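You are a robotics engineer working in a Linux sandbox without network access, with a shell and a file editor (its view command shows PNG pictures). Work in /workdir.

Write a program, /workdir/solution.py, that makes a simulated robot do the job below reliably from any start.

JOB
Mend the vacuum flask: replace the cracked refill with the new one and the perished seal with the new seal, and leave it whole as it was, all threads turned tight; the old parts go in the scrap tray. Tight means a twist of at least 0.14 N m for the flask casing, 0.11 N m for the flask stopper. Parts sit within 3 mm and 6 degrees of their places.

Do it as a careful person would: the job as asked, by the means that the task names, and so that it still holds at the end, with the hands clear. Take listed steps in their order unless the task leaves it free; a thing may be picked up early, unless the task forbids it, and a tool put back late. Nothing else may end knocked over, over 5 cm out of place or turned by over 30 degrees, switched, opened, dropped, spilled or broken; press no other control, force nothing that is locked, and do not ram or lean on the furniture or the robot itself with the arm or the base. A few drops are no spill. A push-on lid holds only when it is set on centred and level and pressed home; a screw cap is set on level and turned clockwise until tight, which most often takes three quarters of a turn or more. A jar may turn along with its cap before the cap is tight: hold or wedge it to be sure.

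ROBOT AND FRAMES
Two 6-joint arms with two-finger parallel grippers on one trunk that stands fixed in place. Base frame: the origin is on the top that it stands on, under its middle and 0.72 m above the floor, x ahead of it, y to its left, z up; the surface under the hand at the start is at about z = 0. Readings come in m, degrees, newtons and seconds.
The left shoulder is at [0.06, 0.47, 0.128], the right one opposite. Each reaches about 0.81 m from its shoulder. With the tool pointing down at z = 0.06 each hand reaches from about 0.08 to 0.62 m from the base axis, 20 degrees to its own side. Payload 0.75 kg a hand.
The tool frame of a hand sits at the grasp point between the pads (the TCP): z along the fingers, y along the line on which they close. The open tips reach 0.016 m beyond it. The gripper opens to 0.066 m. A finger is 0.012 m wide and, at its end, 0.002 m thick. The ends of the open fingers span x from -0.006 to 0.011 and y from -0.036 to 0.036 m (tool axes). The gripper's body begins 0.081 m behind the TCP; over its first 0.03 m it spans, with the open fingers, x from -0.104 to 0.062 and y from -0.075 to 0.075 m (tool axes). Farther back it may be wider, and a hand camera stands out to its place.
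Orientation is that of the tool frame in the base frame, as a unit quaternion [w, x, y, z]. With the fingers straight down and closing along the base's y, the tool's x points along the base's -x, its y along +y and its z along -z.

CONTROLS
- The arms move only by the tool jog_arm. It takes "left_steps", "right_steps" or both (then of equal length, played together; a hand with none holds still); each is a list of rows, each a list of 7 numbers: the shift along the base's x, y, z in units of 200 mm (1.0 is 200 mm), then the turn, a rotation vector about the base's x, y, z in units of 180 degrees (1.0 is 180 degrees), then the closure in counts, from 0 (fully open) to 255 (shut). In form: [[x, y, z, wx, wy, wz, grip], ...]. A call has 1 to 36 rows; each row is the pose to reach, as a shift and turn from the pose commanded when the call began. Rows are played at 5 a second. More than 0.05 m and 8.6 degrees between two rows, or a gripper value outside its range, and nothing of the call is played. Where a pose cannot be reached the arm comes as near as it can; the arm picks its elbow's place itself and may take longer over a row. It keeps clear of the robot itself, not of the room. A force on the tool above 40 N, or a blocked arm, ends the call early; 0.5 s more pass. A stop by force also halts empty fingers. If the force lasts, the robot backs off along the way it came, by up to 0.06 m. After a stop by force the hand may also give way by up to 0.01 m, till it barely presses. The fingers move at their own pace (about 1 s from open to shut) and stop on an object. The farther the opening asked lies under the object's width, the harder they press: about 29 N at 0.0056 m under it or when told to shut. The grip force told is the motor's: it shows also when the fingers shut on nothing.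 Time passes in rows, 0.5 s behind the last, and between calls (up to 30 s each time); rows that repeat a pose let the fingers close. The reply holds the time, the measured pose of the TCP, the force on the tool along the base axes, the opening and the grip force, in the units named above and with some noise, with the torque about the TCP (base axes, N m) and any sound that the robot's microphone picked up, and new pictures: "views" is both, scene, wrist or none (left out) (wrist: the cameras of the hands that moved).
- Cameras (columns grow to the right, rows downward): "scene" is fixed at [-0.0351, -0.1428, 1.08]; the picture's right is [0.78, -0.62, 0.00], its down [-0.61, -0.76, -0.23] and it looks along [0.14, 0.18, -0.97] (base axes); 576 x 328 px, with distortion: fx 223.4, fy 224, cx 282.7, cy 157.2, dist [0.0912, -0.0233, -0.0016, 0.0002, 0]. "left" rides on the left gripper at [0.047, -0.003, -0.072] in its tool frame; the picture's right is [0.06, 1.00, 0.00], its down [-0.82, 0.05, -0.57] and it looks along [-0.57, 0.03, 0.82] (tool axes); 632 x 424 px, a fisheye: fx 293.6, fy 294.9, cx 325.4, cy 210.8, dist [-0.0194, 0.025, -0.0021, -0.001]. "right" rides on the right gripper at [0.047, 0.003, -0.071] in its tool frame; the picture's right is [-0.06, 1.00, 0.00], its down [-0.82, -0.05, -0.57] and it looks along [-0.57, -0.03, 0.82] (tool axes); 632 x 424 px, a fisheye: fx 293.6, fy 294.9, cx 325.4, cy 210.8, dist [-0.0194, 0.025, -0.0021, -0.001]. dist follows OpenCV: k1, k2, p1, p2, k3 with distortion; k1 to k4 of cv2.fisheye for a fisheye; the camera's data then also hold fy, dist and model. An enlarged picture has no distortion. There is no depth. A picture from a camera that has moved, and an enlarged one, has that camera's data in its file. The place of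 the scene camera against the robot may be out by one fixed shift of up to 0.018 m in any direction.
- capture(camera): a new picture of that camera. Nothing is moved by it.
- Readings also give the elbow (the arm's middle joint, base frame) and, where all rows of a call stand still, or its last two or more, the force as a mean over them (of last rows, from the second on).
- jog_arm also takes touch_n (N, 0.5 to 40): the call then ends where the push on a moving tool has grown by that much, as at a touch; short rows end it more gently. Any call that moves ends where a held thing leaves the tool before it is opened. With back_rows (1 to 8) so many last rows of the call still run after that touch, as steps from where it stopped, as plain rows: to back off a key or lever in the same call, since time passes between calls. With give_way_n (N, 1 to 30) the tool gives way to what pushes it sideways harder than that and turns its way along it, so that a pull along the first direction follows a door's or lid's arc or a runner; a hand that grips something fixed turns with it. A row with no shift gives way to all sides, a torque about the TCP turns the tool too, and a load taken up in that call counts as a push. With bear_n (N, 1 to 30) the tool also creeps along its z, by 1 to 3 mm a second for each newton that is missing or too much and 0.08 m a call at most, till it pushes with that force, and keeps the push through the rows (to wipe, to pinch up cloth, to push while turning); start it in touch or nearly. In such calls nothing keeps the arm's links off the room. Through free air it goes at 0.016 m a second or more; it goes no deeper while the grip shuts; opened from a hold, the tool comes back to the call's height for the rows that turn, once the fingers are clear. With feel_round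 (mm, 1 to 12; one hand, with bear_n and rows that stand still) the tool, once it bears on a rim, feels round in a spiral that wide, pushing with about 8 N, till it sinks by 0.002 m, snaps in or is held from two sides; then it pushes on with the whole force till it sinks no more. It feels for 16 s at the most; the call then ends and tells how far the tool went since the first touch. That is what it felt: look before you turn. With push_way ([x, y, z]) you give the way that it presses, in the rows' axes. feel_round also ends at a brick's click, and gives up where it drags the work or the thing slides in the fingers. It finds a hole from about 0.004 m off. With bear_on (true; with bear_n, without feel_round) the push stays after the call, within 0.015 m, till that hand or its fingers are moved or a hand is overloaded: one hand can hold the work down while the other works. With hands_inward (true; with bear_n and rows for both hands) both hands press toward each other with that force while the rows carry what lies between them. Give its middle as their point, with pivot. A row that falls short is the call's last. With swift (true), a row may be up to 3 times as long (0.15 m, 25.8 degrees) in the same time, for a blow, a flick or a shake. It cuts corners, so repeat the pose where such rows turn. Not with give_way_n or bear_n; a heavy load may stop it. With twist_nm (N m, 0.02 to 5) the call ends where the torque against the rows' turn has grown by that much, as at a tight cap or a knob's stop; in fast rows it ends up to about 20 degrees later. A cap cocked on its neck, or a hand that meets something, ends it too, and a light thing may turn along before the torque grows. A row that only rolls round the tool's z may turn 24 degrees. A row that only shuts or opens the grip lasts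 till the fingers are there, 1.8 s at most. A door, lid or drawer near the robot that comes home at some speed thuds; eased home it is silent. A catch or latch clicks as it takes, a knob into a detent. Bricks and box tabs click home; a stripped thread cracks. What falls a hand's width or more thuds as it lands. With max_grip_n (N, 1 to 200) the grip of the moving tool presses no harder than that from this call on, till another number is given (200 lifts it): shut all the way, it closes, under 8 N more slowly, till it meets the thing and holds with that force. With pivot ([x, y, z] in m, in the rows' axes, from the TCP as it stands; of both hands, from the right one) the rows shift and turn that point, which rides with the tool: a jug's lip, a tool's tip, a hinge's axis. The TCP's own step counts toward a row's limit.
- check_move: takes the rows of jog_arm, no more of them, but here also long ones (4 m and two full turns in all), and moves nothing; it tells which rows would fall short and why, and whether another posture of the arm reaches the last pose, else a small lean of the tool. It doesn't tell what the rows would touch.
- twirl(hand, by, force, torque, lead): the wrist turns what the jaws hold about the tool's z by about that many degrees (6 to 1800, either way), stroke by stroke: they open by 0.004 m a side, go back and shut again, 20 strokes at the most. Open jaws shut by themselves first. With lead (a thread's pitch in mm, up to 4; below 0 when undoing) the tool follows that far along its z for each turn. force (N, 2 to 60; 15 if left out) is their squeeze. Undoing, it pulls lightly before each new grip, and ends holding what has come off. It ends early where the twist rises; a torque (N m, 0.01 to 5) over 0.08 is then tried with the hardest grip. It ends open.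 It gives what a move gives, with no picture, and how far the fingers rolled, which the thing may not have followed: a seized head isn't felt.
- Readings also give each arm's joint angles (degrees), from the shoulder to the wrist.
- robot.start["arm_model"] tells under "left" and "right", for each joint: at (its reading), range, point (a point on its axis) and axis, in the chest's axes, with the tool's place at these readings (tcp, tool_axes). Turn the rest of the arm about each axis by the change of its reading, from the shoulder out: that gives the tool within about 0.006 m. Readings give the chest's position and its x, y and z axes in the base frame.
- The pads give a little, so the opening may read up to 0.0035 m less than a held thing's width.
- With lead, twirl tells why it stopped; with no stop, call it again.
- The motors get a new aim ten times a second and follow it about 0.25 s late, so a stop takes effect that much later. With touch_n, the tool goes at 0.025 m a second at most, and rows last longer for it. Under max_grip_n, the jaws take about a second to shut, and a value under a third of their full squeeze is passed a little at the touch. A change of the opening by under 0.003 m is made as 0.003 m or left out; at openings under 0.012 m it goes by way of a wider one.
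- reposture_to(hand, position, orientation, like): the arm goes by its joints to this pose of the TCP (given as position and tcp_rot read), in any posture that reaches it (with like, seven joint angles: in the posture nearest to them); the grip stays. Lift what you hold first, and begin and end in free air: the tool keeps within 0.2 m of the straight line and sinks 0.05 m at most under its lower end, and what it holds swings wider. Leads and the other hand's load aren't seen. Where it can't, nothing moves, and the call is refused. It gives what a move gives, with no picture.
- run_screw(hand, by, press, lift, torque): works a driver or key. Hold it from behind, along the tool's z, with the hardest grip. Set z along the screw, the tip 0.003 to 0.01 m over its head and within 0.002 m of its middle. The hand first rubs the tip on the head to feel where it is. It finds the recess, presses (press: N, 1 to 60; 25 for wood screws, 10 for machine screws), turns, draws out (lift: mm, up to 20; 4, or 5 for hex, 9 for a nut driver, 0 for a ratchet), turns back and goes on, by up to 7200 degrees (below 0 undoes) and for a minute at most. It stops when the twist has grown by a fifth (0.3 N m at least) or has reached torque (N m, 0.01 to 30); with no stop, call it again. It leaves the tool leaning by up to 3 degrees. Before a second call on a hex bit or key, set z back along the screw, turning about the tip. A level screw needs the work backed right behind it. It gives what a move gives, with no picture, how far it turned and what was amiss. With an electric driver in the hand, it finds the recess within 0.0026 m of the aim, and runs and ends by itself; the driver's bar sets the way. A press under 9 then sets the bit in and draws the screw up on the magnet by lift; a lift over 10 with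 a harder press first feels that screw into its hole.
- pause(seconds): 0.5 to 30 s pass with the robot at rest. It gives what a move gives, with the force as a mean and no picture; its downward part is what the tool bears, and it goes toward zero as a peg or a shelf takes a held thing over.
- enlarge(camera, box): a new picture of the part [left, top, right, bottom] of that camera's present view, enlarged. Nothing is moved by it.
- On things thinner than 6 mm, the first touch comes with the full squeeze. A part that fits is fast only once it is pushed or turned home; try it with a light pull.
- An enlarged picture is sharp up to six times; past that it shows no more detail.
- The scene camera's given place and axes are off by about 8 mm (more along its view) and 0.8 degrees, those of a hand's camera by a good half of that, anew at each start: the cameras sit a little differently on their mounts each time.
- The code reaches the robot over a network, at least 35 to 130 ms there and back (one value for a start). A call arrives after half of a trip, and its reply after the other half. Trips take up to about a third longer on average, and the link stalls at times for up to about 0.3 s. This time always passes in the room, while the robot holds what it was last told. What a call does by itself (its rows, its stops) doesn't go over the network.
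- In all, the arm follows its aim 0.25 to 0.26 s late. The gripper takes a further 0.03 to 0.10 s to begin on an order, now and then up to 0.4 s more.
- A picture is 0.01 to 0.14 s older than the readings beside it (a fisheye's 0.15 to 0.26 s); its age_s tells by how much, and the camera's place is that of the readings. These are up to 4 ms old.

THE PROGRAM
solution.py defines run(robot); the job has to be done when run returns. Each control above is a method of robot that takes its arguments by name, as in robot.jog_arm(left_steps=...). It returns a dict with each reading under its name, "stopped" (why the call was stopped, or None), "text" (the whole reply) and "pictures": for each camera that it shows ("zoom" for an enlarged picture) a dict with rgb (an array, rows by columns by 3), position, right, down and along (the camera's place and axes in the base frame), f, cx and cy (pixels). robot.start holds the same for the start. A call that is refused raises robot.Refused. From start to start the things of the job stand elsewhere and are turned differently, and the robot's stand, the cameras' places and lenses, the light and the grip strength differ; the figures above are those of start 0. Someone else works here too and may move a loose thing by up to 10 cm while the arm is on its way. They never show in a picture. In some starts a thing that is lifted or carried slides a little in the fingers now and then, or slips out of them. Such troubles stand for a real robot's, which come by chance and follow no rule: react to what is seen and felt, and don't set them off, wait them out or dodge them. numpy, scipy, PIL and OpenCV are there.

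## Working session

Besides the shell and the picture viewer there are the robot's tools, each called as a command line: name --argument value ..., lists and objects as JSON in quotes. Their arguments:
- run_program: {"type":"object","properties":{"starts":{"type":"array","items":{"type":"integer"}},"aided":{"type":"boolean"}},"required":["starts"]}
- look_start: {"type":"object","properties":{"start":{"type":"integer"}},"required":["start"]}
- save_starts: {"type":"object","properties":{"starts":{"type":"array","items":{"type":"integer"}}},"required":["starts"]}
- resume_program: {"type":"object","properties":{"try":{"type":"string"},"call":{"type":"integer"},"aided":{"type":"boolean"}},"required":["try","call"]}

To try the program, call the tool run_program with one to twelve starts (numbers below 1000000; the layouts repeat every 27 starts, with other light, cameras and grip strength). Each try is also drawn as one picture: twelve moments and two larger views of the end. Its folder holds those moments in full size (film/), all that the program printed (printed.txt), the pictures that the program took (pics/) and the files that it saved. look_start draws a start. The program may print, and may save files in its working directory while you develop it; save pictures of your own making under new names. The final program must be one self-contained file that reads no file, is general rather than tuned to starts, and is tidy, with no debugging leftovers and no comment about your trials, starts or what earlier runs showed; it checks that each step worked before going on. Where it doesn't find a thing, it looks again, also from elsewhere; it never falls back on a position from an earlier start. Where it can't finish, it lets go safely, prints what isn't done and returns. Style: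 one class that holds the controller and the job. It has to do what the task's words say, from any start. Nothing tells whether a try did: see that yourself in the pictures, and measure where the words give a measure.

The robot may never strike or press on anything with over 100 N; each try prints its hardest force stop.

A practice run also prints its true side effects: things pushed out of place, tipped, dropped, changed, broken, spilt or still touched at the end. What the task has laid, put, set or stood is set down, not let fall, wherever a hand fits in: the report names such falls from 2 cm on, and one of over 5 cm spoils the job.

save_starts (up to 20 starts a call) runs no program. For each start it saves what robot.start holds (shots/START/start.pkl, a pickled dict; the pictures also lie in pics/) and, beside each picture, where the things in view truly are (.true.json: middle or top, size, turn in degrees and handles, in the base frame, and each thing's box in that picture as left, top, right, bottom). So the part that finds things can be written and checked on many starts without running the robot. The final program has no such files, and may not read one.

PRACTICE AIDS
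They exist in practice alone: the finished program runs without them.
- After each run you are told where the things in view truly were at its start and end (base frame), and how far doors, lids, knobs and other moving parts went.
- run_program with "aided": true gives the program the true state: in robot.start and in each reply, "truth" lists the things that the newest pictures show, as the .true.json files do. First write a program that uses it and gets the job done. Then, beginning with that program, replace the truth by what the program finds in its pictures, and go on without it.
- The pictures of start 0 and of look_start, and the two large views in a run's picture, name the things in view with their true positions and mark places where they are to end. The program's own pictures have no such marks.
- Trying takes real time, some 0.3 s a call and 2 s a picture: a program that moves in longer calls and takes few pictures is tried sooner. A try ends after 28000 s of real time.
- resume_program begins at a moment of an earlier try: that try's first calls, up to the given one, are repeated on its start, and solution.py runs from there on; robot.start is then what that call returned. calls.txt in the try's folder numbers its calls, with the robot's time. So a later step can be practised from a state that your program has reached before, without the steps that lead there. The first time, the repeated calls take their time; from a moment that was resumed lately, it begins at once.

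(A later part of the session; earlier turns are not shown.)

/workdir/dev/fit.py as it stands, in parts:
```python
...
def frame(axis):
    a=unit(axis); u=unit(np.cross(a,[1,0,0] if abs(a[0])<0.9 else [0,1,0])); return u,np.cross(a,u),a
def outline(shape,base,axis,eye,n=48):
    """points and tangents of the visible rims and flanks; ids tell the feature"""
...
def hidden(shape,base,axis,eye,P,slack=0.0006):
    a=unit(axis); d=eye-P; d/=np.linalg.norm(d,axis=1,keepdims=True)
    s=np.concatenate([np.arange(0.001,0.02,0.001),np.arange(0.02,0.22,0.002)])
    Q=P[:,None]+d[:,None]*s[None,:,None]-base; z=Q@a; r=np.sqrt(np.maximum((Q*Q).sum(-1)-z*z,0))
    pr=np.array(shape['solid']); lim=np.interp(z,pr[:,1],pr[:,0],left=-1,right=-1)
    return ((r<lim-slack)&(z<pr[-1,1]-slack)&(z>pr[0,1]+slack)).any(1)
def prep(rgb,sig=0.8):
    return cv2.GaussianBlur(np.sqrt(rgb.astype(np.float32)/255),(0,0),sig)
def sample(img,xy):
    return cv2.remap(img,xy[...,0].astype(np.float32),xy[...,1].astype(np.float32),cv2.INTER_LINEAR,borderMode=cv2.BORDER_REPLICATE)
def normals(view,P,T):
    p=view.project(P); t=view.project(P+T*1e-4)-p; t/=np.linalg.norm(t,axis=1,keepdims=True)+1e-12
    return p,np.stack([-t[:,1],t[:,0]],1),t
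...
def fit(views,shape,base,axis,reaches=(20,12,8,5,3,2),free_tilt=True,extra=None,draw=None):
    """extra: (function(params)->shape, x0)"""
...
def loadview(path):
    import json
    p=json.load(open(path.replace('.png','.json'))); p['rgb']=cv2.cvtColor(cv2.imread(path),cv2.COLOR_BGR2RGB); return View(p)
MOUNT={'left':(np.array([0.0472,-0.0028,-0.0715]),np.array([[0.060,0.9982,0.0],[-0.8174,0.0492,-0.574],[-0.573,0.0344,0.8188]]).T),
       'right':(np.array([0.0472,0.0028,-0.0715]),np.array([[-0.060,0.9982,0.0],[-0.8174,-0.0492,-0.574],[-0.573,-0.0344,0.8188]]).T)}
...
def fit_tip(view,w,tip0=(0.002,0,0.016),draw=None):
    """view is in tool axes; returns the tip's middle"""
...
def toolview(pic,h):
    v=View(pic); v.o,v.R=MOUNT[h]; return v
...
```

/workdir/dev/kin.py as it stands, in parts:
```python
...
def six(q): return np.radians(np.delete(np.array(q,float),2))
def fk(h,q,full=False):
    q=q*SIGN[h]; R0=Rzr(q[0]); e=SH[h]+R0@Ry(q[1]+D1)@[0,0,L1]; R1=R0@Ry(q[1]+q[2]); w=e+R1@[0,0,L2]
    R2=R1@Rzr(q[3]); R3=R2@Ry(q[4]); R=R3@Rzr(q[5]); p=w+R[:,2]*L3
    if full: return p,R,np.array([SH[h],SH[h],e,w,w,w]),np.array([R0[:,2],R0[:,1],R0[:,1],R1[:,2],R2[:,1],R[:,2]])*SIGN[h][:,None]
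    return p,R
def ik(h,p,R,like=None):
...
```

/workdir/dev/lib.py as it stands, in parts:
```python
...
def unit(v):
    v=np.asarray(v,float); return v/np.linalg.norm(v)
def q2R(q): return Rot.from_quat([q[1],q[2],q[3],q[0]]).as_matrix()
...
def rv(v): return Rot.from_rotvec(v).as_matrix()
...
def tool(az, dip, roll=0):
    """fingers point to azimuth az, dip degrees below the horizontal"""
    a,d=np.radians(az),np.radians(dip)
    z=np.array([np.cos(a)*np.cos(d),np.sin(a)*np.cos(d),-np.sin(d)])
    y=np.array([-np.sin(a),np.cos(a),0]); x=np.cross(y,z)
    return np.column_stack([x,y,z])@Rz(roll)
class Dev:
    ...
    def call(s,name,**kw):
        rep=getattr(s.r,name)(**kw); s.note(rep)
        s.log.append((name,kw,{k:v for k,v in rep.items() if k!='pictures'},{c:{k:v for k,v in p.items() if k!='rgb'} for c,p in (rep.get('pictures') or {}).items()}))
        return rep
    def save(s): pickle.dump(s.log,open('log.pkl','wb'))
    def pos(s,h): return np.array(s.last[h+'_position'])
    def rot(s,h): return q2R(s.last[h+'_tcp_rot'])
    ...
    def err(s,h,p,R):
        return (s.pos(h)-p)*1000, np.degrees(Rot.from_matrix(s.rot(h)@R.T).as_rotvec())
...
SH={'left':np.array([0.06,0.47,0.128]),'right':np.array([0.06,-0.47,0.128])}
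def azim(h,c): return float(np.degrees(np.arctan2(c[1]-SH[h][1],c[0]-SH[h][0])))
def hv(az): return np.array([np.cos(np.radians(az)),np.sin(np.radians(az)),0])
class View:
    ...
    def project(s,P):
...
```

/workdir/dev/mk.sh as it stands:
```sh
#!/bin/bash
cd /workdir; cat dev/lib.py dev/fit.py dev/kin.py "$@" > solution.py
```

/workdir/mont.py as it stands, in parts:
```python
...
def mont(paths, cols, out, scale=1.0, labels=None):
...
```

View /workdir/v/a.png

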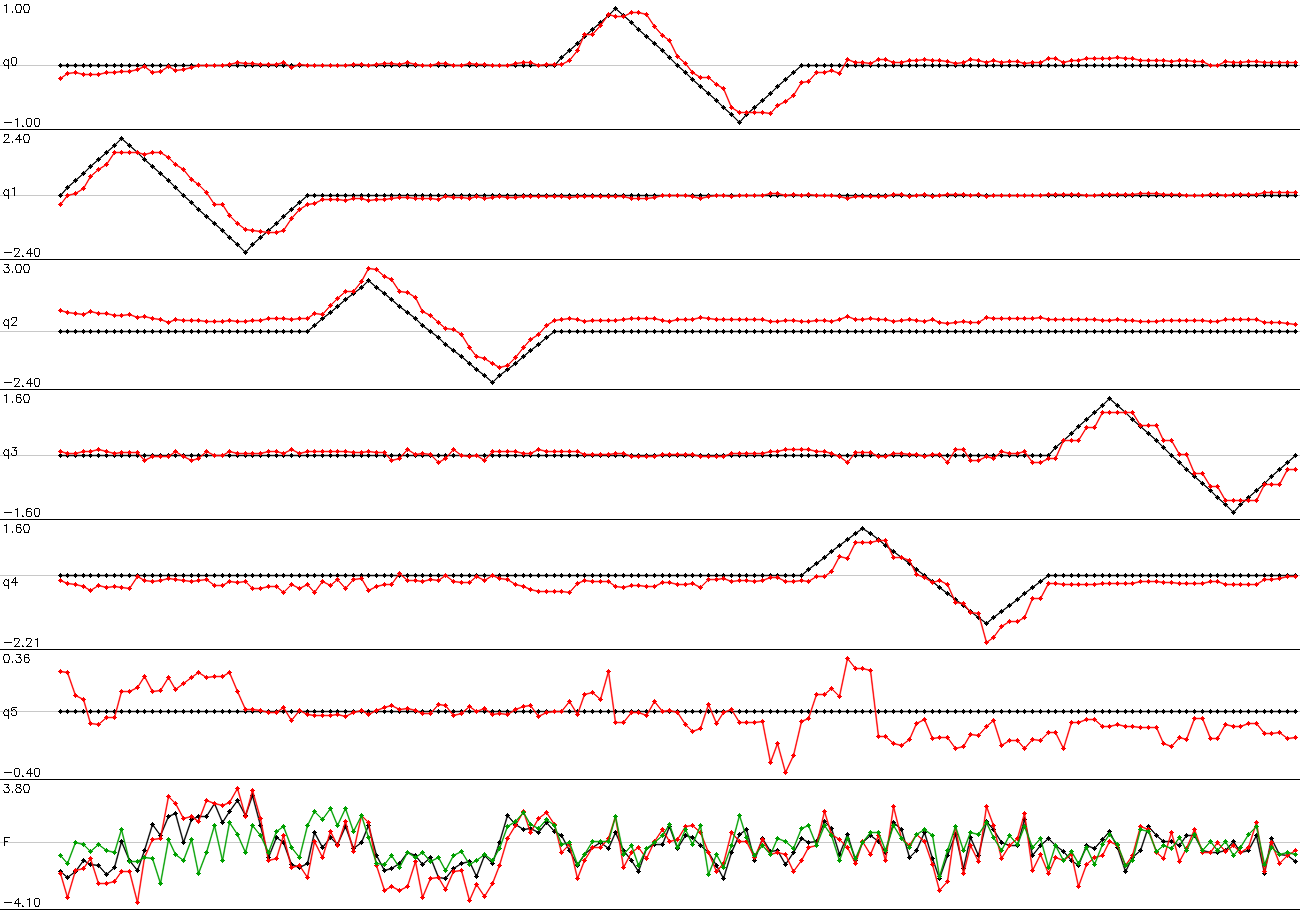

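```bash
cd /workdir; cat >> dev/fit.py <<'E'
def coarse(view,shape,base,axis,pivot_z,spread,tilt,rounds=((12,1.0),(7,0.5),(4,0.25),(2.5,0.1)),n=900):
    rng=np.random.default_rng(0); base=np.array(base,float); axis=unit(axis)
    img=prep(view.rgb,1.5); H,W=img.shape[:2]
    u,v,a=frame(axis); piv=base+a*pivot_z
    P,T,I=outline(shape,base,a,view.o,32); ok=(I>=0)&~hidden(shape,base,a,view.o,P); P,T=P[ok],T[ok]
    p,nrm,t=normals(view,P,T); sd=np.array([spread]*3+[np.radians(tilt)]*2)
    px=view.f/np.linalg.norm(piv-view.o)*spread
    best=np.zeros((1,5))
    for d,s in rounds:
        d=max(1.5,min(d*view.f/600,px*s*0.6))
        X=best[rng.integers(len(best),size=n)]+rng.normal(size=(n,5))*sd*s; X[:len(best)]=best
        w=X[:,3:4]*u+X[:,4:5]*v
        Q=P[None]+X[:,None,:3]+np.cross(w[:,None],(P-piv)[None]); q=view.project(Q)
        g=np.linalg.norm(sample(img,q+nrm*d)-sample(img,q-nrm*d),axis=-1)
        sc=np.minimum(g,0.2).mean(1)-0.001*((X/sd)**2).sum(1)
        best=X[np.argsort(-sc)[:12]]
    x=best[0]; A=unit(a+np.cross(x[3]*u+x[4]*v,a))
    return piv+x[:3]-A*pivot_z,A
FLASK=dict(rings=[(0.0312,0.0005),(0.031,0.024),(0.031,0.094),(0.031,0.124),(0.031,0.155),(0.0307,0.2027)],sides=[(0.0312,0.001,0.0312,0.023),(0.031,0.025,0.031,0.2)],solid=[(0.031,0),(0.031,0.203)])
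E
cat > dev/bot.py <<'E'
BAND=np.radians([0.2,0.75,0.25,0.25,0.3,0.15])
class Bot(Dev):
    def __init__(s,robot):
        super().__init__(robot); s.cmd={}; s.bias={h:np.zeros(6) for h in SH}; s.mount={h:np.zeros(3) for h in SH}; s.cache={}
        for h in SH: s.sync(h)
    def q(s,h): return ik(h,s.pos(h),s.rot(h),six(s.last[h+'_joint angles']))
    def sync(s,h): s.cmd[h]=fk(h,s.q(h)+s.bias[h])
    def play(s,h,poses,grip=None,views='none',**kw):
        p0,R0=s.cmd[h]; g=s.g[h]=s.g[h] if grip is None else grip
        rows=[[*map(float,(p-p0)/0.2),*map(float,Rot.from_matrix(R@R0.T).as_rotvec()/np.pi),g] for p,R in poses]
        r=s.call('jog_arm',**{h+'_steps':rows},views=views,**kw)
        s.cmd[h]=poses[-1]
        odd=[x for x in r['text'].split('\n') if not x.startswith(('left_','right_','chest','time_s','left joints','right joints'))]
        if odd: print('   !!',odd)
        if r['stopped'] or 'out of reach' in r['text'] or 'bear_n' in kw or 'give_way_n' in kw: s.sync(h)
        return r
    def line(s,a,b,step=0.03,ang=7):
        w=Rot.from_matrix(b[1]@a[1].T).as_rotvec(); n=max(1,int(np.ceil(max(np.linalg.norm(b[0]-a[0])/step,np.degrees(np.linalg.norm(w))/ang))))
        return [(a[0]+(b[0]-a[0])*k/n,rv(w*k/n)@a[1]) for k in range(1,n+1)]
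    def move(s,h,p,R,step=0.03,ang=7,comp=True,**kw):
        q=s.q(h); qt=ik(h,np.array(p,float),R,q); end=fk(h,qt+s.bias[h])
        path=s.line(s.cmd[h],end,step,ang)
        if comp:
            if len(path)>1:
                qq=ik(h,*path[-2],qt)
                if qq is not None: q=qq-s.bias[h]
            over=fk(h,qt+s.bias[h]+BAND*np.clip((qt-q)/np.radians(0.15),-1,1))
            path=path[:-1]+s.line(path[-2] if len(path)>1 else s.cmd[h],over,step*1.5,8.4)+[over,end]
        return s.play(h,path,**kw)
    def fine(s,h,p,R,tol=0.0005,tries=5,say=False,**kw):
        for k in range(tries):
            s.move(h,p,R,**kw); e=s.err(h,p,R); eq=ik(h,np.array(p,float),R,s.q(h))-s.q(h)
            if say: print('  fine',k,e[0].round(1),e[1].round(2),np.degrees(eq).round(2),np.degrees(s.bias[h]).round(2))
            s.bias[h]+=0.6*eq
            if np.linalg.norm(e[0])<tol*1000 and np.linalg.norm(e[1])<0.6: break
    def view(s,h,pic):
        v=View(pic)
        if h!='scene': v.o=v.o+s.rot(h)@s.mount[h]
        return v
    def shot(s,h): return s.view(h,s.call('capture',camera=h)['pictures'][h])
    def nominal(s,h):
        v=View(s.r.start['pictures'][h]) if h in s.r.start['pictures'] else None
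        v=View(dict(position=[0,0,0],right=[1,0,0],down=[0,1,0],along=[0,0,1],f=293.6,fy=294.9,cx=325.4,cy=210.8,dist=[-0.0194,0.025,-0.0021,-0.001],model='fisheye'))
        v.o=s.pos(h)+s.rot(h)@(MOUNT[h][0]+s.mount[h]); v.R=s.rot(h)@MOUNT[h][1]; return v
    def zoom(s,h,pts,margin=20):
        q=s.nominal(h).project(np.array(pts)); lo=np.maximum(q.min(0)-margin,0); hi=np.minimum(q.max(0)+margin,[632,424])
        return s.view(h,s.call('enlarge',camera=h,box=[int(lo[0]),int(lo[1]),int(hi[0]),int(hi[1])])['pictures']['zoom'])
    def calibrate(s,h):
        pic=s.call('enlarge',camera=h,box=[170,90,480,290])['pictures']['zoom']
        tip,r,inl,sc=fit_tip(toolview(pic,h),s.last[h+'_opening'])
        s.mount[h]=TIP-tip; print('calib',h,(s.mount[h]*1000).round(1),r.round(2),inl)
TIP=np.array([0.0025,0,0.016])
def hull(shape,B,A):
    u,v,a=frame(A); r=max(p[0] for p in shape['solid'])
    return [B+a*z+r*(u*np.cos(t)+v*np.sin(t)) for z in(shape['solid'][0][1],shape['solid'][-1][1]) for t in np.arange(8)*np.pi/4]
E
cat > dev/e5.py <<'E'
def run(robot):
    b=Bot(robot); c=np.array(b.truth['flask casing']['centre']); c[2]=0
    rng=np.random.default_rng(1)
    for h in('right','left'):
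        b.calibrate(h); az=azim(h,c); p0,R0=b.pos(h),b.rot(h); sg=1 if h=='right' else -1
        b.move(h,c-0.12*hv(az)+[0,0,0.3],tool(az,80))
        for k,(back,side,z,daz,dip,roll) in enumerate([(0.0,0,0.25,0,90,0),(0.03,0,0.25,0,90,-50*sg),(0.03,0.03,0.24,0,90,50*sg),(0.05,0,0.23,0,75,0),(0.1,0,0.25,0,60,0),(0.15,0.05,0.3,-15,60,0),(0.15,-0.05,0.3,20,60,0),
              (0.12,0,0.2,0,45,0),(0.1,0,0.12,0,45,0),(0.1,0.0,0.14,0,60,0),(0.11,-0.06,0.16,30,55,0),(0.11,0.04,0.16,-20,55,0),(0.08,0,0.26,0,70,60*sg),(0.08,0,0.26,0,70,-60*sg),(0.0,0,0.25,0,90,0)]):
            p=c-back*hv(az)+sg*side*hv(az+90)+[0,0,z]; R=tool(az+sg*daz,dip,roll)
            b.fine(h,p,R,say=True,tries=3)
            b.zoom(h,hull(FLASK,c,[0,0,1]),35)
        b.move(h,c-0.15*hv(az)+[0,0,0.32],tool(az,90)); b.move(h,[0.3,-0.4*sg,0.32],R0)
    b.save()
E
dev/mk.sh dev/bot.py dev/e5.py
```

```text
(no output)
```

run_program --starts '[16,43,70]' --aided true

```text
start 16: the program ran to its end; ended at 165 s after 127 calls; force stops 0; side effects: none; picture: runs/009_start16/film.png
truly, at the start (base frame, m): flask foot middle [0.167, 0.01, 0.018], turned -32.0 degrees; new refill middle [0.149, -0.287, 0.073], turned 69.0 degrees; new seal middle [0.011, -0.101, 0.006], turned 132.0 degrees; flask casing middle [0.167, 0.01, 0.103], turned -32.0 degrees; flask cup middle [0.167, 0.01, 0.179], turned -32.0 degrees; scrap tray top [0.14, 0.177, 0.004], turned -99.0 degrees; leaflet middle [0.396, 0.365, 0.133], turned -86.0 degrees; scrap tray middle [0.14, 0.177, 0.015], turned -99.0 degrees; carton of flask cups middle [0.54, -0.5, 0.045], turned -85.0 degrees; mug middle [0.55, -0.27, 0.048], turned 110.0 degrees
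truly, at the end (base frame, m): flask foot middle [0.167, 0.01, 0.018], turned -32.0 degrees; new refill middle [0.149, -0.287, 0.073], turned 69.0 degrees; new seal middle [0.011, -0.101, 0.006], turned 132.0 degrees; flask casing middle [0.167, 0.01, 0.103], turned -32.0 degrees; flask cup middle [0.167, 0.01, 0.179], turned -32.0 degrees; scrap tray top [0.14, 0.177, 0.004], turned -99.0 degrees; leaflet middle [0.396, 0.365, 0.133], turned -86.0 degrees; carton of flask cups middle [0.54, -0.5, 0.045], turned -85.0 degrees; mug middle [0.55, -0.27, 0.048], turned 110.0 degrees; scrap tray middle [0.14, 0.177, 0.015], turned -99.0 degrees
08  0.16 -0.2  -2.78  0.43  2.81] [ 0.7  -0.15 -0.1  -2.79 -0.58  2.97]
  fine 1 [-1.   0.4 -0.6] [ 0.13  0.23 -0.26] [ 0.05  0.01 -0.05 -2.07 -0.15  2.12] [ 0.65 -0.05 -0.22 -4.46 -0.32  4.66]
  fine 2 [-1.8  0.2 -0.3] [ 0.04  0.12 -0.3 ] [-0.19  0.07 -0.1  -0.9  -0.03  0.9 ] [ 0.68 -0.05 -0.25 -5.7  -0.41  5.93]
  fine 0 [ 9.3  2.4 -0.8] [ 0.33 -1.64  2.33] [ 0.09 -0.05 -0.17  4.36  0.16 -4.63] [ 0.57 -0.01 -0.31 -6.25 -0.43  6.47]
  fine 1 [ 2.7  1.3 -1. ] [ 0.31 -0.94  0.54] [-0.22 -0.   -0.18  2.09  0.07 -1.84] [ 0.63 -0.03 -0.41 -3.63 -0.34  3.69]
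  fine 2 [ 2.1  0.6 -0.5] [ 0.09 -0.34  0.36] [ 0.1  -0.02 -0.08  0.74  0.09 -0.65] [ 0.5  -0.04 -0.51 -2.38 -0.29  2.58]
  fine 0 [-0.2  3.5 -3.5] [1.73 0.84 0.35] [ 0.09 -0.42  0.28  1.25 -1.2  -1.66] [ 0.56 -0.05 -0.56 -1.93 -0.24  2.19]
  fine 1 [0.8 0.3 1.6] [ 0.2  -0.33  0.29] [-0.13  0.21  0.22  0.73 -0.02 -0.85] [ 0.61 -0.3  -0.39 -1.18 -0.96  1.19]
  fine 2 [ 1.2 -0.2 -0.3] [0.18 0.2  0.04] [ 0.18 -0.3   0.29  0.03 -0.3  -0.04] [ 0.53 -0.17 -0.26 -0.74 -0.97  0.68]
  fine 0 [-4.5 -0.1 -0.4] [-0.75  0.07 -1.33] [-0.5   0.51 -0.81  0.15  1.3   0.2 ] [ 0.64 -0.35 -0.08 -0.73 -1.15  0.66]
  fine 1 [-1.7 -0.3  0. ] [-0.37  0.15 -0.63] [-0.07  0.24 -0.32 -0.18  0.68  0.37] [ 0.34 -0.05 -0.57 -0.64 -0.37  0.78]
  fine 2 [-0.3 -0.3 -0.4] [-0.14 -0.14 -0.08] [-0.13 -0.03 -0.14  0.38  0.21 -0.35] [ 0.29  0.09 -0.76 -0.75  0.04  1.  ]
  fine 0 [ 0.5 -0.4 -1.1] [ 0.3  -0.44  0.65] [-0.35 -0.22  0.07  0.84 -0.06 -1.02] [ 0.22  0.08 -0.85 -0.52  0.17  0.79]
  fine 1 [ 0.2 -0.9  2. ] [-0.46 -0.12  0.43] [-0.1   0.1   0.17  0.21  0.2  -0.56] [ 0.01 -0.05 -0.81 -0.02  0.13  0.18]
  fine 2 [-0.3 -0.   1.3] [-0.06 -0.02 -0.03] [-0.05  0.03  0.2   0.02 -0.17 -0.02] [-0.05  0.01 -0.7   0.11  0.25 -0.15]
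  fine 0 [-0.3  1.5  0.7] [ 0.7   0.96 -0.67] [ 0.6  -0.3   0.65 -1.2  -1.27  1.26] [-0.08  0.03 -0.59  0.12  0.15 -0.17]
  fine 1 [-0.1 -0.6  1.6] [ 0.02  0.53 -0.21] [ 0.3  -0.21  0.57 -0.68 -0.49  0.5 ] [ 0.28 -0.15 -0.19 -0.6  -0.61  0.59]
  fine 2 [ 0.3 -0.9  1.2] [0.11 0.   0.14] [-0.02 -0.26  0.53  0.08 -0.38 -0.17] [ 0.46 -0.28  0.15 -1.01 -0.91  0.89]
  fine 0 [ 0.8 -1.2 -4.2] [-0.05 -0.25  0.55] [-0.04  0.03 -0.87  0.24  0.95 -0.53] [ 0.44 -0.43  0.47 -0.96 -1.13  0.78]
  fine 1 [-0.6 -1.  -2.9] [-0.16 -0.02  0.14] [-0.09  0.13 -0.79 -0.02  0.82 -0.24] [ 0.42 -0.42 -0.06 -0.81 -0.56  0.46]
  fine 2 [-0.6 -0.2  0.3] [ 0.02 -0.16  0.14] [-0.14 -0.02  0.09  0.17 -0.05 -0.24] [ 0.37 -0.34 -0.53 -0.83 -0.07  0.32]

start 43: the program ran to its end; ended at 168 s after 128 calls; force stops 0; side effects: none; picture: runs/009_start43/film.png
truly, at the start (base frame, m): flask foot middle [0.167, 0.01, 0.018], turned -32.0 degrees; new refill middle [0.149, -0.287, 0.073], turned 69.0 degrees; new seal middle [0.011, -0.101, 0.006], turned 132.0 degrees; flask casing middle [0.167, 0.01, 0.103], turned -32.0 degrees; flask cup middle [0.167, 0.01, 0.179], turned -32.0 degrees; scrap tray top [0.14, 0.177, 0.004], turned -99.0 degrees; leaflet middle [0.396, 0.365, 0.133], turned -86.0 degrees; scrap tray middle [0.14, 0.177, 0.015], turned -99.0 degrees; carton of flask cups middle [0.54, -0.5, 0.045], turned -85.0 degrees; mug middle [0.55, -0.27, 0.048], turned 110.0 degrees
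truly, at the end (base frame, m): flask foot middle [0.167, 0.01, 0.018], turned -32.0 degrees; new refill middle [0.149, -0.287, 0.073], turned 69.0 degrees; new seal middle [0.011, -0.101, 0.006], turned 132.0 degrees; flask casing middle [0.167, 0.01, 0.103], turned -32.0 degrees; flask cup middle [0.167, 0.01, 0.179], turned -32.0 degrees; scrap tray top [0.14, 0.177, 0.004], turned -99.0 degrees; leaflet middle [0.396, 0.365, 0.133], turned -86.0 degrees; carton of flask cups middle [0.54, -0.5, 0.045], turned -85.0 degrees; mug middle [0.55, -0.27, 0.048], turned 110.0 degrees; scrap tray middle [0.14, 0.177, 0.015], turned -99.0 degrees
09  0.32 -0.1  -5.68 -0.08  6.15] [ 0.59  0.18 -0.36 -2.26 -0.61  2.21]
  fine 1 [-0.2  0.1 -1.1] [ 0.06 -0.06  0.12] [-0.17 -0.13 -0.11  1.49  0.2  -1.62] [ 0.54  0.37 -0.42 -5.67 -0.65  5.9 ]
  fine 2 [-1.3  0.1  1.7] [-0.39  0.26 -0.48] [ 0.18  0.35 -0.12 -4.15  0.06  4.31] [ 0.44  0.3  -0.49 -4.77 -0.54  4.93]
  fine 0 [11.4  3.3 -2.8] [ 0.81 -2.37  2.88] [-0.15 -0.3  -0.25  6.23  0.09 -6.43] [ 0.55  0.51 -0.56 -7.26 -0.5   7.51]
  fine 1 [4.1 1.  1.1] [ 0.06 -0.94  0.95] [-0.06  0.16  0.01  2.22 -0.03 -2.19] [ 0.46  0.33 -0.71 -3.52 -0.45  3.66]
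  fine 2 [ 1.3 -0.1 -1.6] [ 0.22 -0.12  0.48] [-0.03 -0.28  0.02  0.68  0.08 -0.91] [ 0.42  0.42 -0.7  -2.19 -0.46  2.34]
  fine 0 [ 0.6  3.  -4. ] [1.63 0.73 0.23] [ 0.17 -0.59  0.33  1.14 -1.09 -1.29] [ 0.4   0.25 -0.69 -1.78 -0.42  1.79]
  fine 1 [1.2 0.2 2. ] [ 0.1  -0.31  0.03] [ 0.02  0.13  0.36  0.53 -0.24 -0.4 ] [ 0.5  -0.1  -0.5  -1.1  -1.07  1.02]
  fine 2 [ 0.8 -0.7  0.1] [ 0.02  0.17 -0.11] [ 0.13 -0.29  0.31 -0.13 -0.27  0.17] [ 0.52 -0.03 -0.29 -0.78 -1.21  0.77]
  fine 0 [-5.  -0.1 -0.8] [-1.07  0.   -1.26] [-0.69  0.58 -1.09  0.7   1.62 -0.56] [ 0.6  -0.2  -0.1  -0.86 -1.37  0.88]
  fine 1 [-1.4  0.  -0.3] [-0.24 -0.01 -0.4 ] [-0.18  0.15 -0.29  0.13  0.43 -0.03] [ 0.18  0.15 -0.76 -0.44 -0.4   0.54]
  fine 2 [-1.   0.4 -0.3] [-0.22  0.31  0.05] [-0.06  0.16 -0.23 -0.15  0.27 -0.22] [ 0.07  0.24 -0.93 -0.37 -0.15  0.52]
  fine 0 [ 1.2 -0.6 -1.4] [ 0.21 -0.46  0.42] [-0.19 -0.22 -0.01  0.7   0.13 -0.61] [ 0.04  0.34 -1.07 -0.46  0.01  0.39]
  fine 1 [ 0.2 -0.1  1.2] [-0.21 -0.21  0.11] [-0.08  0.12  0.05  0.22  0.09 -0.2 ] [-0.08  0.21 -1.08 -0.04  0.09  0.02]
  fine 2 [ 0.  -0.5 -0.4] [ 0.03 -0.13  0.11] [-0.12 -0.09  0.02  0.21  0.07 -0.23] [-0.12  0.28 -1.05  0.1   0.14 -0.1 ]
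  fine 0 [-0.3  1.2  2.7] [ 0.69  1.   -0.41] [ 0.56 -0.37  1.11 -1.14 -1.65  0.95] [-0.19  0.22 -1.03  0.22  0.19 -0.23]
  fine 1 [ 0.2 -2.   2.9] [-0.2   0.4  -0.41] [ 0.3  -0.35  0.91 -0.68 -0.46  0.71] [ 0.14 -0.   -0.36 -0.46 -0.81  0.34]
  fine 2 [ 0.6 -1.8  1. ] [-0.13  0.26 -0.02] [ 0.2  -0.33  0.53 -0.35 -0.14  0.21] [ 0.32 -0.21  0.18 -0.87 -1.08  0.76]
  fine 0 [ 0.4 -0.5 -5.4] [-0.11 -0.5   0.71] [-0.16  0.43 -1.76  0.48  1.54 -0.77] [ 0.44 -0.41  0.5  -1.08 -1.17  0.89]
  fine 1 [ 0.  -1.2 -2.8] [0.16 0.02 0.23] [-0.04 -0.29 -0.08  0.02  0.21 -0.27] [ 0.34 -0.15 -0.56 -0.79 -0.24  0.43]
  fine 2 [ 0.2 -0.7 -1.2] [ 0.02 -0.16  0.23] [-0.06 -0.1  -0.07  0.17  0.19 -0.25] [ 0.32 -0.33 -0.6  -0.78 -0.12  0.27]

start 70: the program ran to its end; ended at 163 s after 128 calls; force stops 0; side effects: none; picture: runs/009_start70/film.png
truly, at the start (base frame, m): flask foot middle [0.167, 0.01, 0.018], turned -32.0 degrees; new refill middle [0.149, -0.287, 0.073], turned 69.0 degrees; new seal middle [0.011, -0.101, 0.006], turned 132.0 degrees; flask casing middle [0.167, 0.01, 0.103], turned -32.0 degrees; flask cup middle [0.167, 0.01, 0.179], turned -32.0 degrees; scrap tray top [0.14, 0.177, 0.004], turned -99.0 degrees; leaflet middle [0.396, 0.365, 0.133], turned -86.0 degrees; scrap tray middle [0.14, 0.177, 0.015], turned -99.0 degrees; carton of flask cups middle [0.54, -0.5, 0.045], turned -85.0 degrees; mug middle [0.55, -0.27, 0.048], turned 110.0 degrees
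truly, at the end (base frame, m): flask foot middle [0.167, 0.01, 0.018], turned -32.0 degrees; new refill middle [0.149, -0.287, 0.073], turned 69.0 degrees; new seal middle [0.011, -0.101, 0.006], turned 132.0 degrees; flask casing middle [0.167, 0.01, 0.103], turned -32.0 degrees; flask cup middle [0.167, 0.01, 0.179], turned -32.0 degrees; scrap tray top [0.14, 0.177, 0.004], turned -99.0 degrees; leaflet middle [0.396, 0.365, 0.133], turned -86.0 degrees; carton of flask cups middle [0.54, -0.5, 0.045], turned -85.0 degrees; mug middle [0.55, -0.27, 0.048], turned 110.0 degrees; scrap tray middle [0.14, 0.177, 0.015], turned -99.0 degrees
06  0.04  0.1  -5.82  0.07  6.05] [ 0.63  0.18 -0.12 -2.37 -0.87  2.41]
  fine 1 [-1.6 -0.4  0.1] [-0.24  0.25 -0.11] [-0.17  0.03 -0.11 -1.02  0.25  0.76] [ 0.59  0.2  -0.06 -5.86 -0.82  6.04]
  fine 2 [-0.1  0.9 -0.7] [0.12 0.02 0.09] [-0.04  0.06 -0.15  0.56 -0.04 -0.65] [ 0.49  0.22 -0.12 -6.48 -0.67  6.49]
  fine 0 [ 7.9  4.3 -2.6] [ 0.53 -1.84  2.14] [-0.18  0.15 -0.68  4.8   0.31 -4.94] [ 0.47  0.26 -0.21 -6.14 -0.7   6.1 ]
  fine 1 [ 2.9  1.  -2.2] [ 0.46 -0.7   0.72] [-0.13 -0.25 -0.11  1.88  0.05 -1.87] [ 0.36  0.35 -0.62 -3.26 -0.51  3.14]
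  fine 2 [1.2 0.9 1. ] [ 0.09 -0.38  0.21] [-0.04  0.2   0.01  0.78 -0.22 -0.65] [ 0.28  0.2  -0.69 -2.13 -0.48  2.02]
  fine 0 [ 1.9  1.4 -3.1] [1.35 0.56 0.38] [ 0.17 -0.71  0.56  1.03 -0.83 -1.26] [ 0.25  0.31 -0.68 -1.67 -0.61  1.63]
  fine 1 [ 1.9 -0.5  3. ] [-0.06 -0.39  0.24] [ 0.02  0.16  0.47  0.52 -0.1  -0.56] [ 0.35 -0.12 -0.34 -1.05 -1.11  0.87]
  fine 2 [ 1.8  0.1 -1. ] [ 0.37 -0.11 -0.05] [ 0.12 -0.34  0.3   0.41 -0.18 -0.09] [ 0.37 -0.02 -0.06 -0.74 -1.17  0.53]
  fine 0 [-4.8 -0.3 -0.2] [-0.51  0.43 -1.  ] [-0.44  0.35 -0.46 -0.43  0.89  0.36] [ 0.44 -0.23  0.12 -0.49 -1.28  0.48]
  fine 1 [-1.   0.1 -1. ] [-0.14  0.19 -0.44] [ 0.04  0.11 -0.32 -0.26  0.56  0.38] [ 0.17 -0.01 -0.15 -0.75 -0.75  0.69]
  fine 2 [-0.3 -1.3  1.4] [-0.5  -0.11 -0.21] [-0.07  0.1  -0.01  0.34  0.38 -0.2 ] [ 0.2   0.05 -0.34 -0.9  -0.41  0.92]
  fine 0 [ 0.6 -0.3 -1.9] [ 0.29 -0.4   0.87] [-0.35 -0.19 -0.11  0.88  0.1  -1.26] [ 0.16  0.11 -0.35 -0.7  -0.18  0.8 ]
  fine 1 [-0.8  0.7  0.9] [ 0.03 -0.07  0.46] [-0.25  0.14  0.02  0.32 -0.17 -0.73] [-0.05 -0.   -0.41 -0.17 -0.12  0.04]
  fine 2 [ 0.7 -0.4  1. ] [-0.35 -0.33 -0.  ] [-0.03  0.14 -0.06  0.25  0.33 -0.02] [-0.2   0.08 -0.4   0.02 -0.22 -0.4 ]
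  fine 0 [-0.2  1.5  0.6] [ 0.77  1.13 -0.58] [ 0.68 -0.37  0.73 -1.34 -1.38  1.25] [-0.22  0.17 -0.44  0.17 -0.02 -0.41]
  fine 1 [ 0.  -1.6  1.6] [ 0.1   0.32 -0.17] [ 0.14 -0.42  0.8  -0.39 -0.55  0.3 ] [ 0.19 -0.05  0.   -0.63 -0.85  0.34]
  fine 2 [ 0.7 -0.6  0.5] [ 0.06  0.07 -0.08] [ 0.15 -0.2   0.32 -0.13 -0.2   0.24] [ 0.27 -0.31  0.48 -0.86 -1.18  0.53]
  fine 0 [ 0.7 -2.7 -5.3] [ 0.02 -0.16  0.55] [-0.06 -0.4  -0.4   0.17  0.81 -0.57] [ 0.36 -0.42  0.68 -0.95 -1.31  0.67]
  fine 1 [ 0.3 -0.9  0.1] [0.16 0.02 0.14] [ 0.   -0.45  0.75  0.02 -0.46 -0.13] [ 0.33 -0.66  0.44 -0.85 -0.82  0.33]
  fine 2 [ 0.5 -1.2 -3.7] [-0.16 -0.02  0.14] [ 0.03  0.06 -0.83 -0.02  0.93 -0.11] [ 0.33 -0.93  0.89 -0.83 -1.1   0.25]
```

```bash
cd /workdir; cat > t6.py <<'E'
for f in('lib','fit','kin','bot'): exec(open(f'dev/{f}.py').read())
import glob,sys
from mont import mont
np.set_printoptions(precision=1,suppress=True,linewidth=220,floatmode='fixed',sign=' ')
data={}
for run in sys.argv[1:]:
    log=pickle.load(open(f'runs/{run}/log.pkl','rb')); fs=iter(sorted(glob.glob(f'runs/{run}/pics/*zoom.png')))
    s=pickle.load(open('shots/16/start.pkl','rb')); c=np.array([0.167,0.010,0]); mount={}; dr=[]; last=None
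    for n,kw,rep,_ in log:
        if n!='enlarge': last=rep; continue
        h=kw['camera']; f=next(fs); v=loadview(f)
        if h not in mount:
            v.o,v.R=MOUNT[h]; tip,r,inl,sc=fit_tip(v,0.066); mount[h]=(TIP-tip,r); print(h,mount[h][0]*1000,r,inl); continue
        p,R=np.array(last[h+'_position']),q2R(last[h+'_tcp_rot']); v.o=v.o+R@mount[h][0]
        B,A=coarse(v,FLASK,c,[0,0,1],0.2,0.008,3)
        B,A,info=fit([v],FLASK,B,A,reaches=(8,5,3,2),draw=dr)
        # error at the TCP
        E=Rot.align_vectors([[0,0,1]],[A])[0]; true_p=c+E.apply(p-B)
        print(run,h[0],np.array(last[h+'_joint angles']),'tilt',np.degrees(E.as_rotvec()),'dp',(true_p-p)*1000,round(info['inl'],2))
        data.setdefault((run,h),[]).append(dict(q=ik(h,p,R,six(last[h+'_joint angles'])),Bc=(B-v.o)@v.R,Ac=A@v.R,inl=info['inl'],mount=mount[h],F=last[h+'_ft_force']))
    mont(dr,6,f'v/{run}.png',0.42)
pickle.dump(data,open('v/err.pkl','wb'))
E
python3 t6.py 009_start16 009_start43 009_start70 | cut -c1-150 | head -66
```

```text
right [-1.0  2.3 -0.9] [-0.4  0.0] 0.9705882352941176
009_start16 r [ 77.4  31.4   0.0  39.8  -0.2 108.6  -0.1] tilt [-2.2 -3.7  0.0] dp [ 5.7  0.4 -2.7] 0.82
009_start16 r [ 77.3  22.7   0.0  54.2   0.2 103.3 -50.1] tilt [-2.5 -4.1  0.0] dp [ 6.5  1.1 -2.7] 0.85
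009_start16 r [ 81.3  21.9   0.0  57.1  -0.3 100.9  53.8] tilt [-1.6 -4.1  0.0] dp [ 6.1  1.9 -2.6] 0.88
009_start16 r [77.4  5.7  0.0 83.9  0.0 75.6 -0.1] tilt [-2.4 -4.3  0.0] dp [ 5.4  1.1 -3.4] 0.86
009_start16 r [ 77.5 -12.8   0.0 104.8   0.2  57.8  -0.1] tilt [-2.4 -4.3  0.0] dp [ 2.3  2.7 -4.0] 0.88
009_start16 r [ 94.7 -19.1   0.0 100.7 -16.2  72.7  33.6] tilt [-1.0 -4.6  0.0] dp [ 7.0  5.5  1.0] 0.82
009_start16 r [ 58.8 -17.8   0.0 100.0  19.0  74.4 -40.1] tilt [-3.8 -3.8  0.0] dp [ 0.7 -1.1 -8.1] 0.85
009_start16 r [ 77.3 -21.9   0.0 128.8   0.2  28.0  -0.2] tilt [-2.7 -4.4  0.0] dp [-6.3  5.3 -5.0] 0.82
009_start16 r [ 77.4 -10.5   0.0 135.4   1.2   9.7  -1.5] tilt [-2.1 -3.9  0.0] dp [-12.5   6.4  -5.4] 0.79
009_start16 r [ 77.4  -8.0   0.0 121.6  -0.1  36.7   0.1] tilt [-2.3 -4.1  0.0] dp [-4.5  3.5 -4.3] 0.78
009_start16 r [ 55.0  -6.3   0.0 117.5  35.6  51.8 -71.0] tilt [-3.7 -3.3  0.0] dp [-11.0  -3.8 -10.1] 0.84
009_start16 r [ 93.7 -10.0   0.0 121.6 -30.0  43.2  53.7] tilt [-1.3 -4.7  0.0] dp [-1.9 10.0  1.3] 0.79
009_start16 r [77.5 -3.0  0.0 89.5  0.2 73.3 59.9] tilt [-2.0 -4.5  0.0] dp [ 4.4  1.9 -3.7] 0.86
009_start16 r [ 77.2  -3.0   0.0  89.7   0.3  72.9 -60.4] tilt [-2.7 -4.5  0.0] dp [ 5.6  1.7 -3.4] 0.86
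009_start16 r [ 77.4  31.7   0.0  39.1   0.1 109.2  -0.2] tilt [-2.1 -3.7  0.0] dp [ 5.6  0.8 -2.7] 0.81
left [-3.5 -5.8  4.0] [-0.5 -0.2] 0.8823529411764706
009_start16 l [  76.8   25.5    0.0   50.1    0.1  104.7    0.0] tilt [-3.1  0.3  0.0] dp [-9.7 -8.6 -1.1] 0.82
009_start16 l [ 76.8  17.7   0.0  61.9   0.0 100.5 -50.2] tilt [-3.0  0.4  0.0] dp [-8.4 -8.3 -0.9] 0.86
009_start16 l [80.9 17.2  0.0 64.5 -0.2 98.3 54.0] tilt [-2.9  0.5  0.0] dp [-10.1  -7.2  -0.9] 0.89
009_start16 l [76.9  2.0  0.0 88.4 -0.1 74.6 -0.3] tilt [-3.1  0.8  0.0] dp [-8.1 -7.7  1.5] 0.9
009_start16 l [ 76.9 -16.6   0.0 108.1   0.1  58.2  -0.2] tilt [-3.2  1.3  0.0] dp [-6.6 -6.6  3.8] 0.93
009_start16 l [ 95.6 -22.5   0.0 103.5 -16.7  73.7  34.8] tilt [-2.9  2.0  0.0] dp [-11.5  -5.3   2.2] 0.93
009_start16 l [ 56.7 -21.4   0.0 102.9  19.5  75.4 -41.2] tilt [-2.8  0.5  0.0] dp [ 1.0 -8.1  4.2] 0.92
009_start16 l [ 77.0 -25.7   0.0 132.0   0.0  28.8   0.0] tilt [-3.2  1.6  0.0] dp [-5.5 -5.1  6.0] 0.88
009_start16 l [ 77.1 -14.0   0.0 139.1   0.8  10.0  -0.9] tilt [-3.5  1.5  0.0] dp [-0.9 -4.3  5.8] 0.87
009_start16 l [ 76.9 -11.6   0.0 125.5  -0.9  36.2   0.8] tilt [-3.5  1.2  0.0] dp [-5.4 -5.2  3.7] 0.8
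009_start16 l [ 52.7  -9.3   0.0 120.8  35.9  52.4 -72.5] tilt [-1.7 -0.2  0.0] dp [ 6.0 -7.9  2.0] 0.88
009_start16 l [ 94.3 -13.5   0.0 125.2 -30.6  43.4  55.2] tilt [-2.9  2.3  0.0] dp [-14.6  -4.6   1.0] 0.88
009_start16 l [76.9 -6.8  0.0 93.7  0.0 72.9 59.9] tilt [-3.0  0.9  0.0] dp [-7.9 -7.7  2.7] 0.89
009_start16 l [ 77.0  -6.4   0.0  93.3  -0.2  73.2 -59.8] tilt [-3.2  1.1  0.0] dp [-6.9 -8.2  2.5] 0.9
009_start16 l [ 77.0  25.3   0.0  49.9  -0.1 104.8   0.1] tilt [-3.0  0.3  0.0] dp [-9.6 -8.2 -1.1] 0.83
right [-0.9 -1.9  3.2] [ 0.8  0.7] 0.9705882352941176
009_start43 r [  77.4   31.9    0.0   39.6    0.2  108.9    0.0] tilt [-2.3 -4.3  0.0] dp [ 5.9  2.1 -3.1] 0.79
009_start43 r [ 77.3  22.4   0.0  54.4   0.1 103.2 -50.0] tilt [-2.2 -4.7  0.0] dp [ 6.9  1.2 -2.6] 0.84
009_start43 r [  81.3   22.2    0.0   57.1    0.1  100.9   53.7] tilt [-2.4 -4.2  0.0] dp [ 6.9  2.3 -2.6] 0.9
009_start43 r [77.3  5.8  0.0 83.8  0.4 75.4 -0.2] tilt [-2.7 -4.7  0.0] dp [ 5.8  1.4 -3.5] 0.85
009_start43 r [ 77.4 -12.8   0.0 104.8  -0.2  58.0   0.1] tilt [-2.8 -4.8  0.0] dp [ 3.5  2.6 -4.0] 0.86
009_start43 r [ 94.8 -19.1   0.0 100.8 -16.3  72.4  33.4] tilt [-1.3 -4.9  0.0] dp [ 8.4  4.9  0.9] 0.83
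009_start43 r [ 58.7 -17.4   0.0 100.0  19.0  74.6 -40.0] tilt [-4.0 -4.3  0.0] dp [ 2.5 -0.8 -8.2] 0.85
009_start43 r [ 77.4 -22.0   0.0 128.9  -0.1  27.9   0.2] tilt [-2.8 -4.7  0.0] dp [-4.7  5.6 -5.1] 0.8
009_start43 r [ 77.4 -10.3   0.0 135.4   0.0  10.3  -0.1] tilt [-2.1 -4.3  0.0] dp [-11.5   5.7  -6.2] 0.8
009_start43 r [ 77.5  -7.9   0.0 121.8   0.1  36.6  -0.2] tilt [-2.6 -4.4  0.0] dp [-3.7  3.5 -4.5] 0.79
009_start43 r [ 54.8  -6.2   0.0 117.4  35.7  51.7 -71.3] tilt [-3.4 -3.5  0.0] dp [ -9.1  -4.5 -10.3] 0.78
009_start43 r [ 93.8 -10.0   0.0 121.4 -30.2  42.9  54.1] tilt [-1.6 -4.9  0.0] dp [-0.7  9.2  1.5] 0.81
009_start43 r [77.4 -3.0  0.0 89.8  0.3 73.2 59.8] tilt [-2.8 -4.4  0.0] dp [ 5.4  2.3 -3.5] 0.85
009_start43 r [ 77.2  -3.0   0.0  89.7   0.4  73.3 -60.5] tilt [-2.4 -5.0  0.0] dp [ 6.5  1.8 -3.5] 0.84
009_start43 r [  77.5   31.9    0.0   39.3    0.0  108.8    0.1] tilt [-2.4 -4.2  0.0] dp [ 5.5  0.8 -2.1] 0.81
left [-5.6 -0.6  7.3] [-0.9 -0.1] 0.8970588235294118
009_start43 l [ 76.8  25.4   0.0  50.3   0.2 104.4  -0.1] tilt [-2.6  0.6  0.0] dp [-9.4 -7.9 -0.8] 0.61
009_start43 l [ 76.9  17.5   0.0  62.1   0.0 100.4 -50.1] tilt [-2.9 -0.0  0.0] dp [-8.5 -7.8 -0.8] 0.81
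009_start43 l [80.8 17.1  0.0 64.5 -0.2 98.2 53.9] tilt [-2.5  0.9  0.0] dp [-10.2  -7.0  -0.6] 0.89
009_start43 l [ 76.9   2.0   0.0  88.4   0.1  74.7   0.0] tilt [-2.6  0.7  0.0] dp [-8.3 -7.3  1.7] 0.85
009_start43 l [ 76.9 -16.7   0.0 108.3   0.2  58.1  -0.4] tilt [-2.7  1.2  0.0] dp [-6.3 -6.0  4.2] 0.8
009_start43 l [ 95.7 -22.6   0.0 103.7 -17.0  73.6  34.9] tilt [-2.3  2.2  0.0] dp [-11.2  -5.9   3.0] 0.72
009_start43 l [ 56.6 -20.9   0.0 102.6  19.5  75.6 -41.6] tilt [-2.3  0.2  0.0] dp [ 1.1 -8.2  4.1] 0.76
009_start43 l [ 77.0 -25.8   0.0 132.1  -0.2  29.0   0.0] tilt [-2.6  1.5  0.0] dp [-5.1 -4.9  6.5] 0.67
009_start43 l [ 76.8 -14.3   0.0 139.1   3.6  10.0  -3.7] tilt [-2.4  1.5  0.0] dp [-0.6 -2.9  7.3] 0.57
009_start43 l [ 77.0 -11.4   0.0 125.4  -0.9  36.2   1.1] tilt [-2.7  1.3  0.0] dp [-5.2 -4.0  4.6] 0.58
009_start43 l [ 52.8  -9.3   0.0 120.8  36.1  52.3 -72.6] tilt [-1.2 -0.6  0.0] dp [ 5.8 -7.9  2.7] 0.64
009_start43 l [ 94.3 -13.7   0.0 125.3 -30.0  43.4  55.0] tilt [-2.6  2.5  0.0] dp [-14.4  -3.8   1.2] 0.62
009_start43 l [76.9 -6.5  0.0 93.8 -0.1 72.8 60.1] tilt [-2.7  1.3  0.0] dp [-8.3 -7.5  2.7] 0.82
009_start43 l [ 76.7  -6.3   0.0  93.3   0.3  73.0 -60.2] tilt [-3.0  0.7  0.0] dp [-7.1 -7.3  2.7] 0.84
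009_start43 l [ 76.9  25.4   0.0  50.0  -0.1 104.5   0.2] tilt [-2.6  0.6  0.0] dp [-9.6 -7.8 -0.6] 0.61
right [ 1.8  2.0 -4.9] [ 1.1  0.9] 0.7352941176470589
009_start70 r [ 77.4  31.9   0.0  38.2  -0.1 109.7   0.0] tilt [-1.3 -4.4  0.0] dp [ 5.0  1.1 -3.4] 0.84
```

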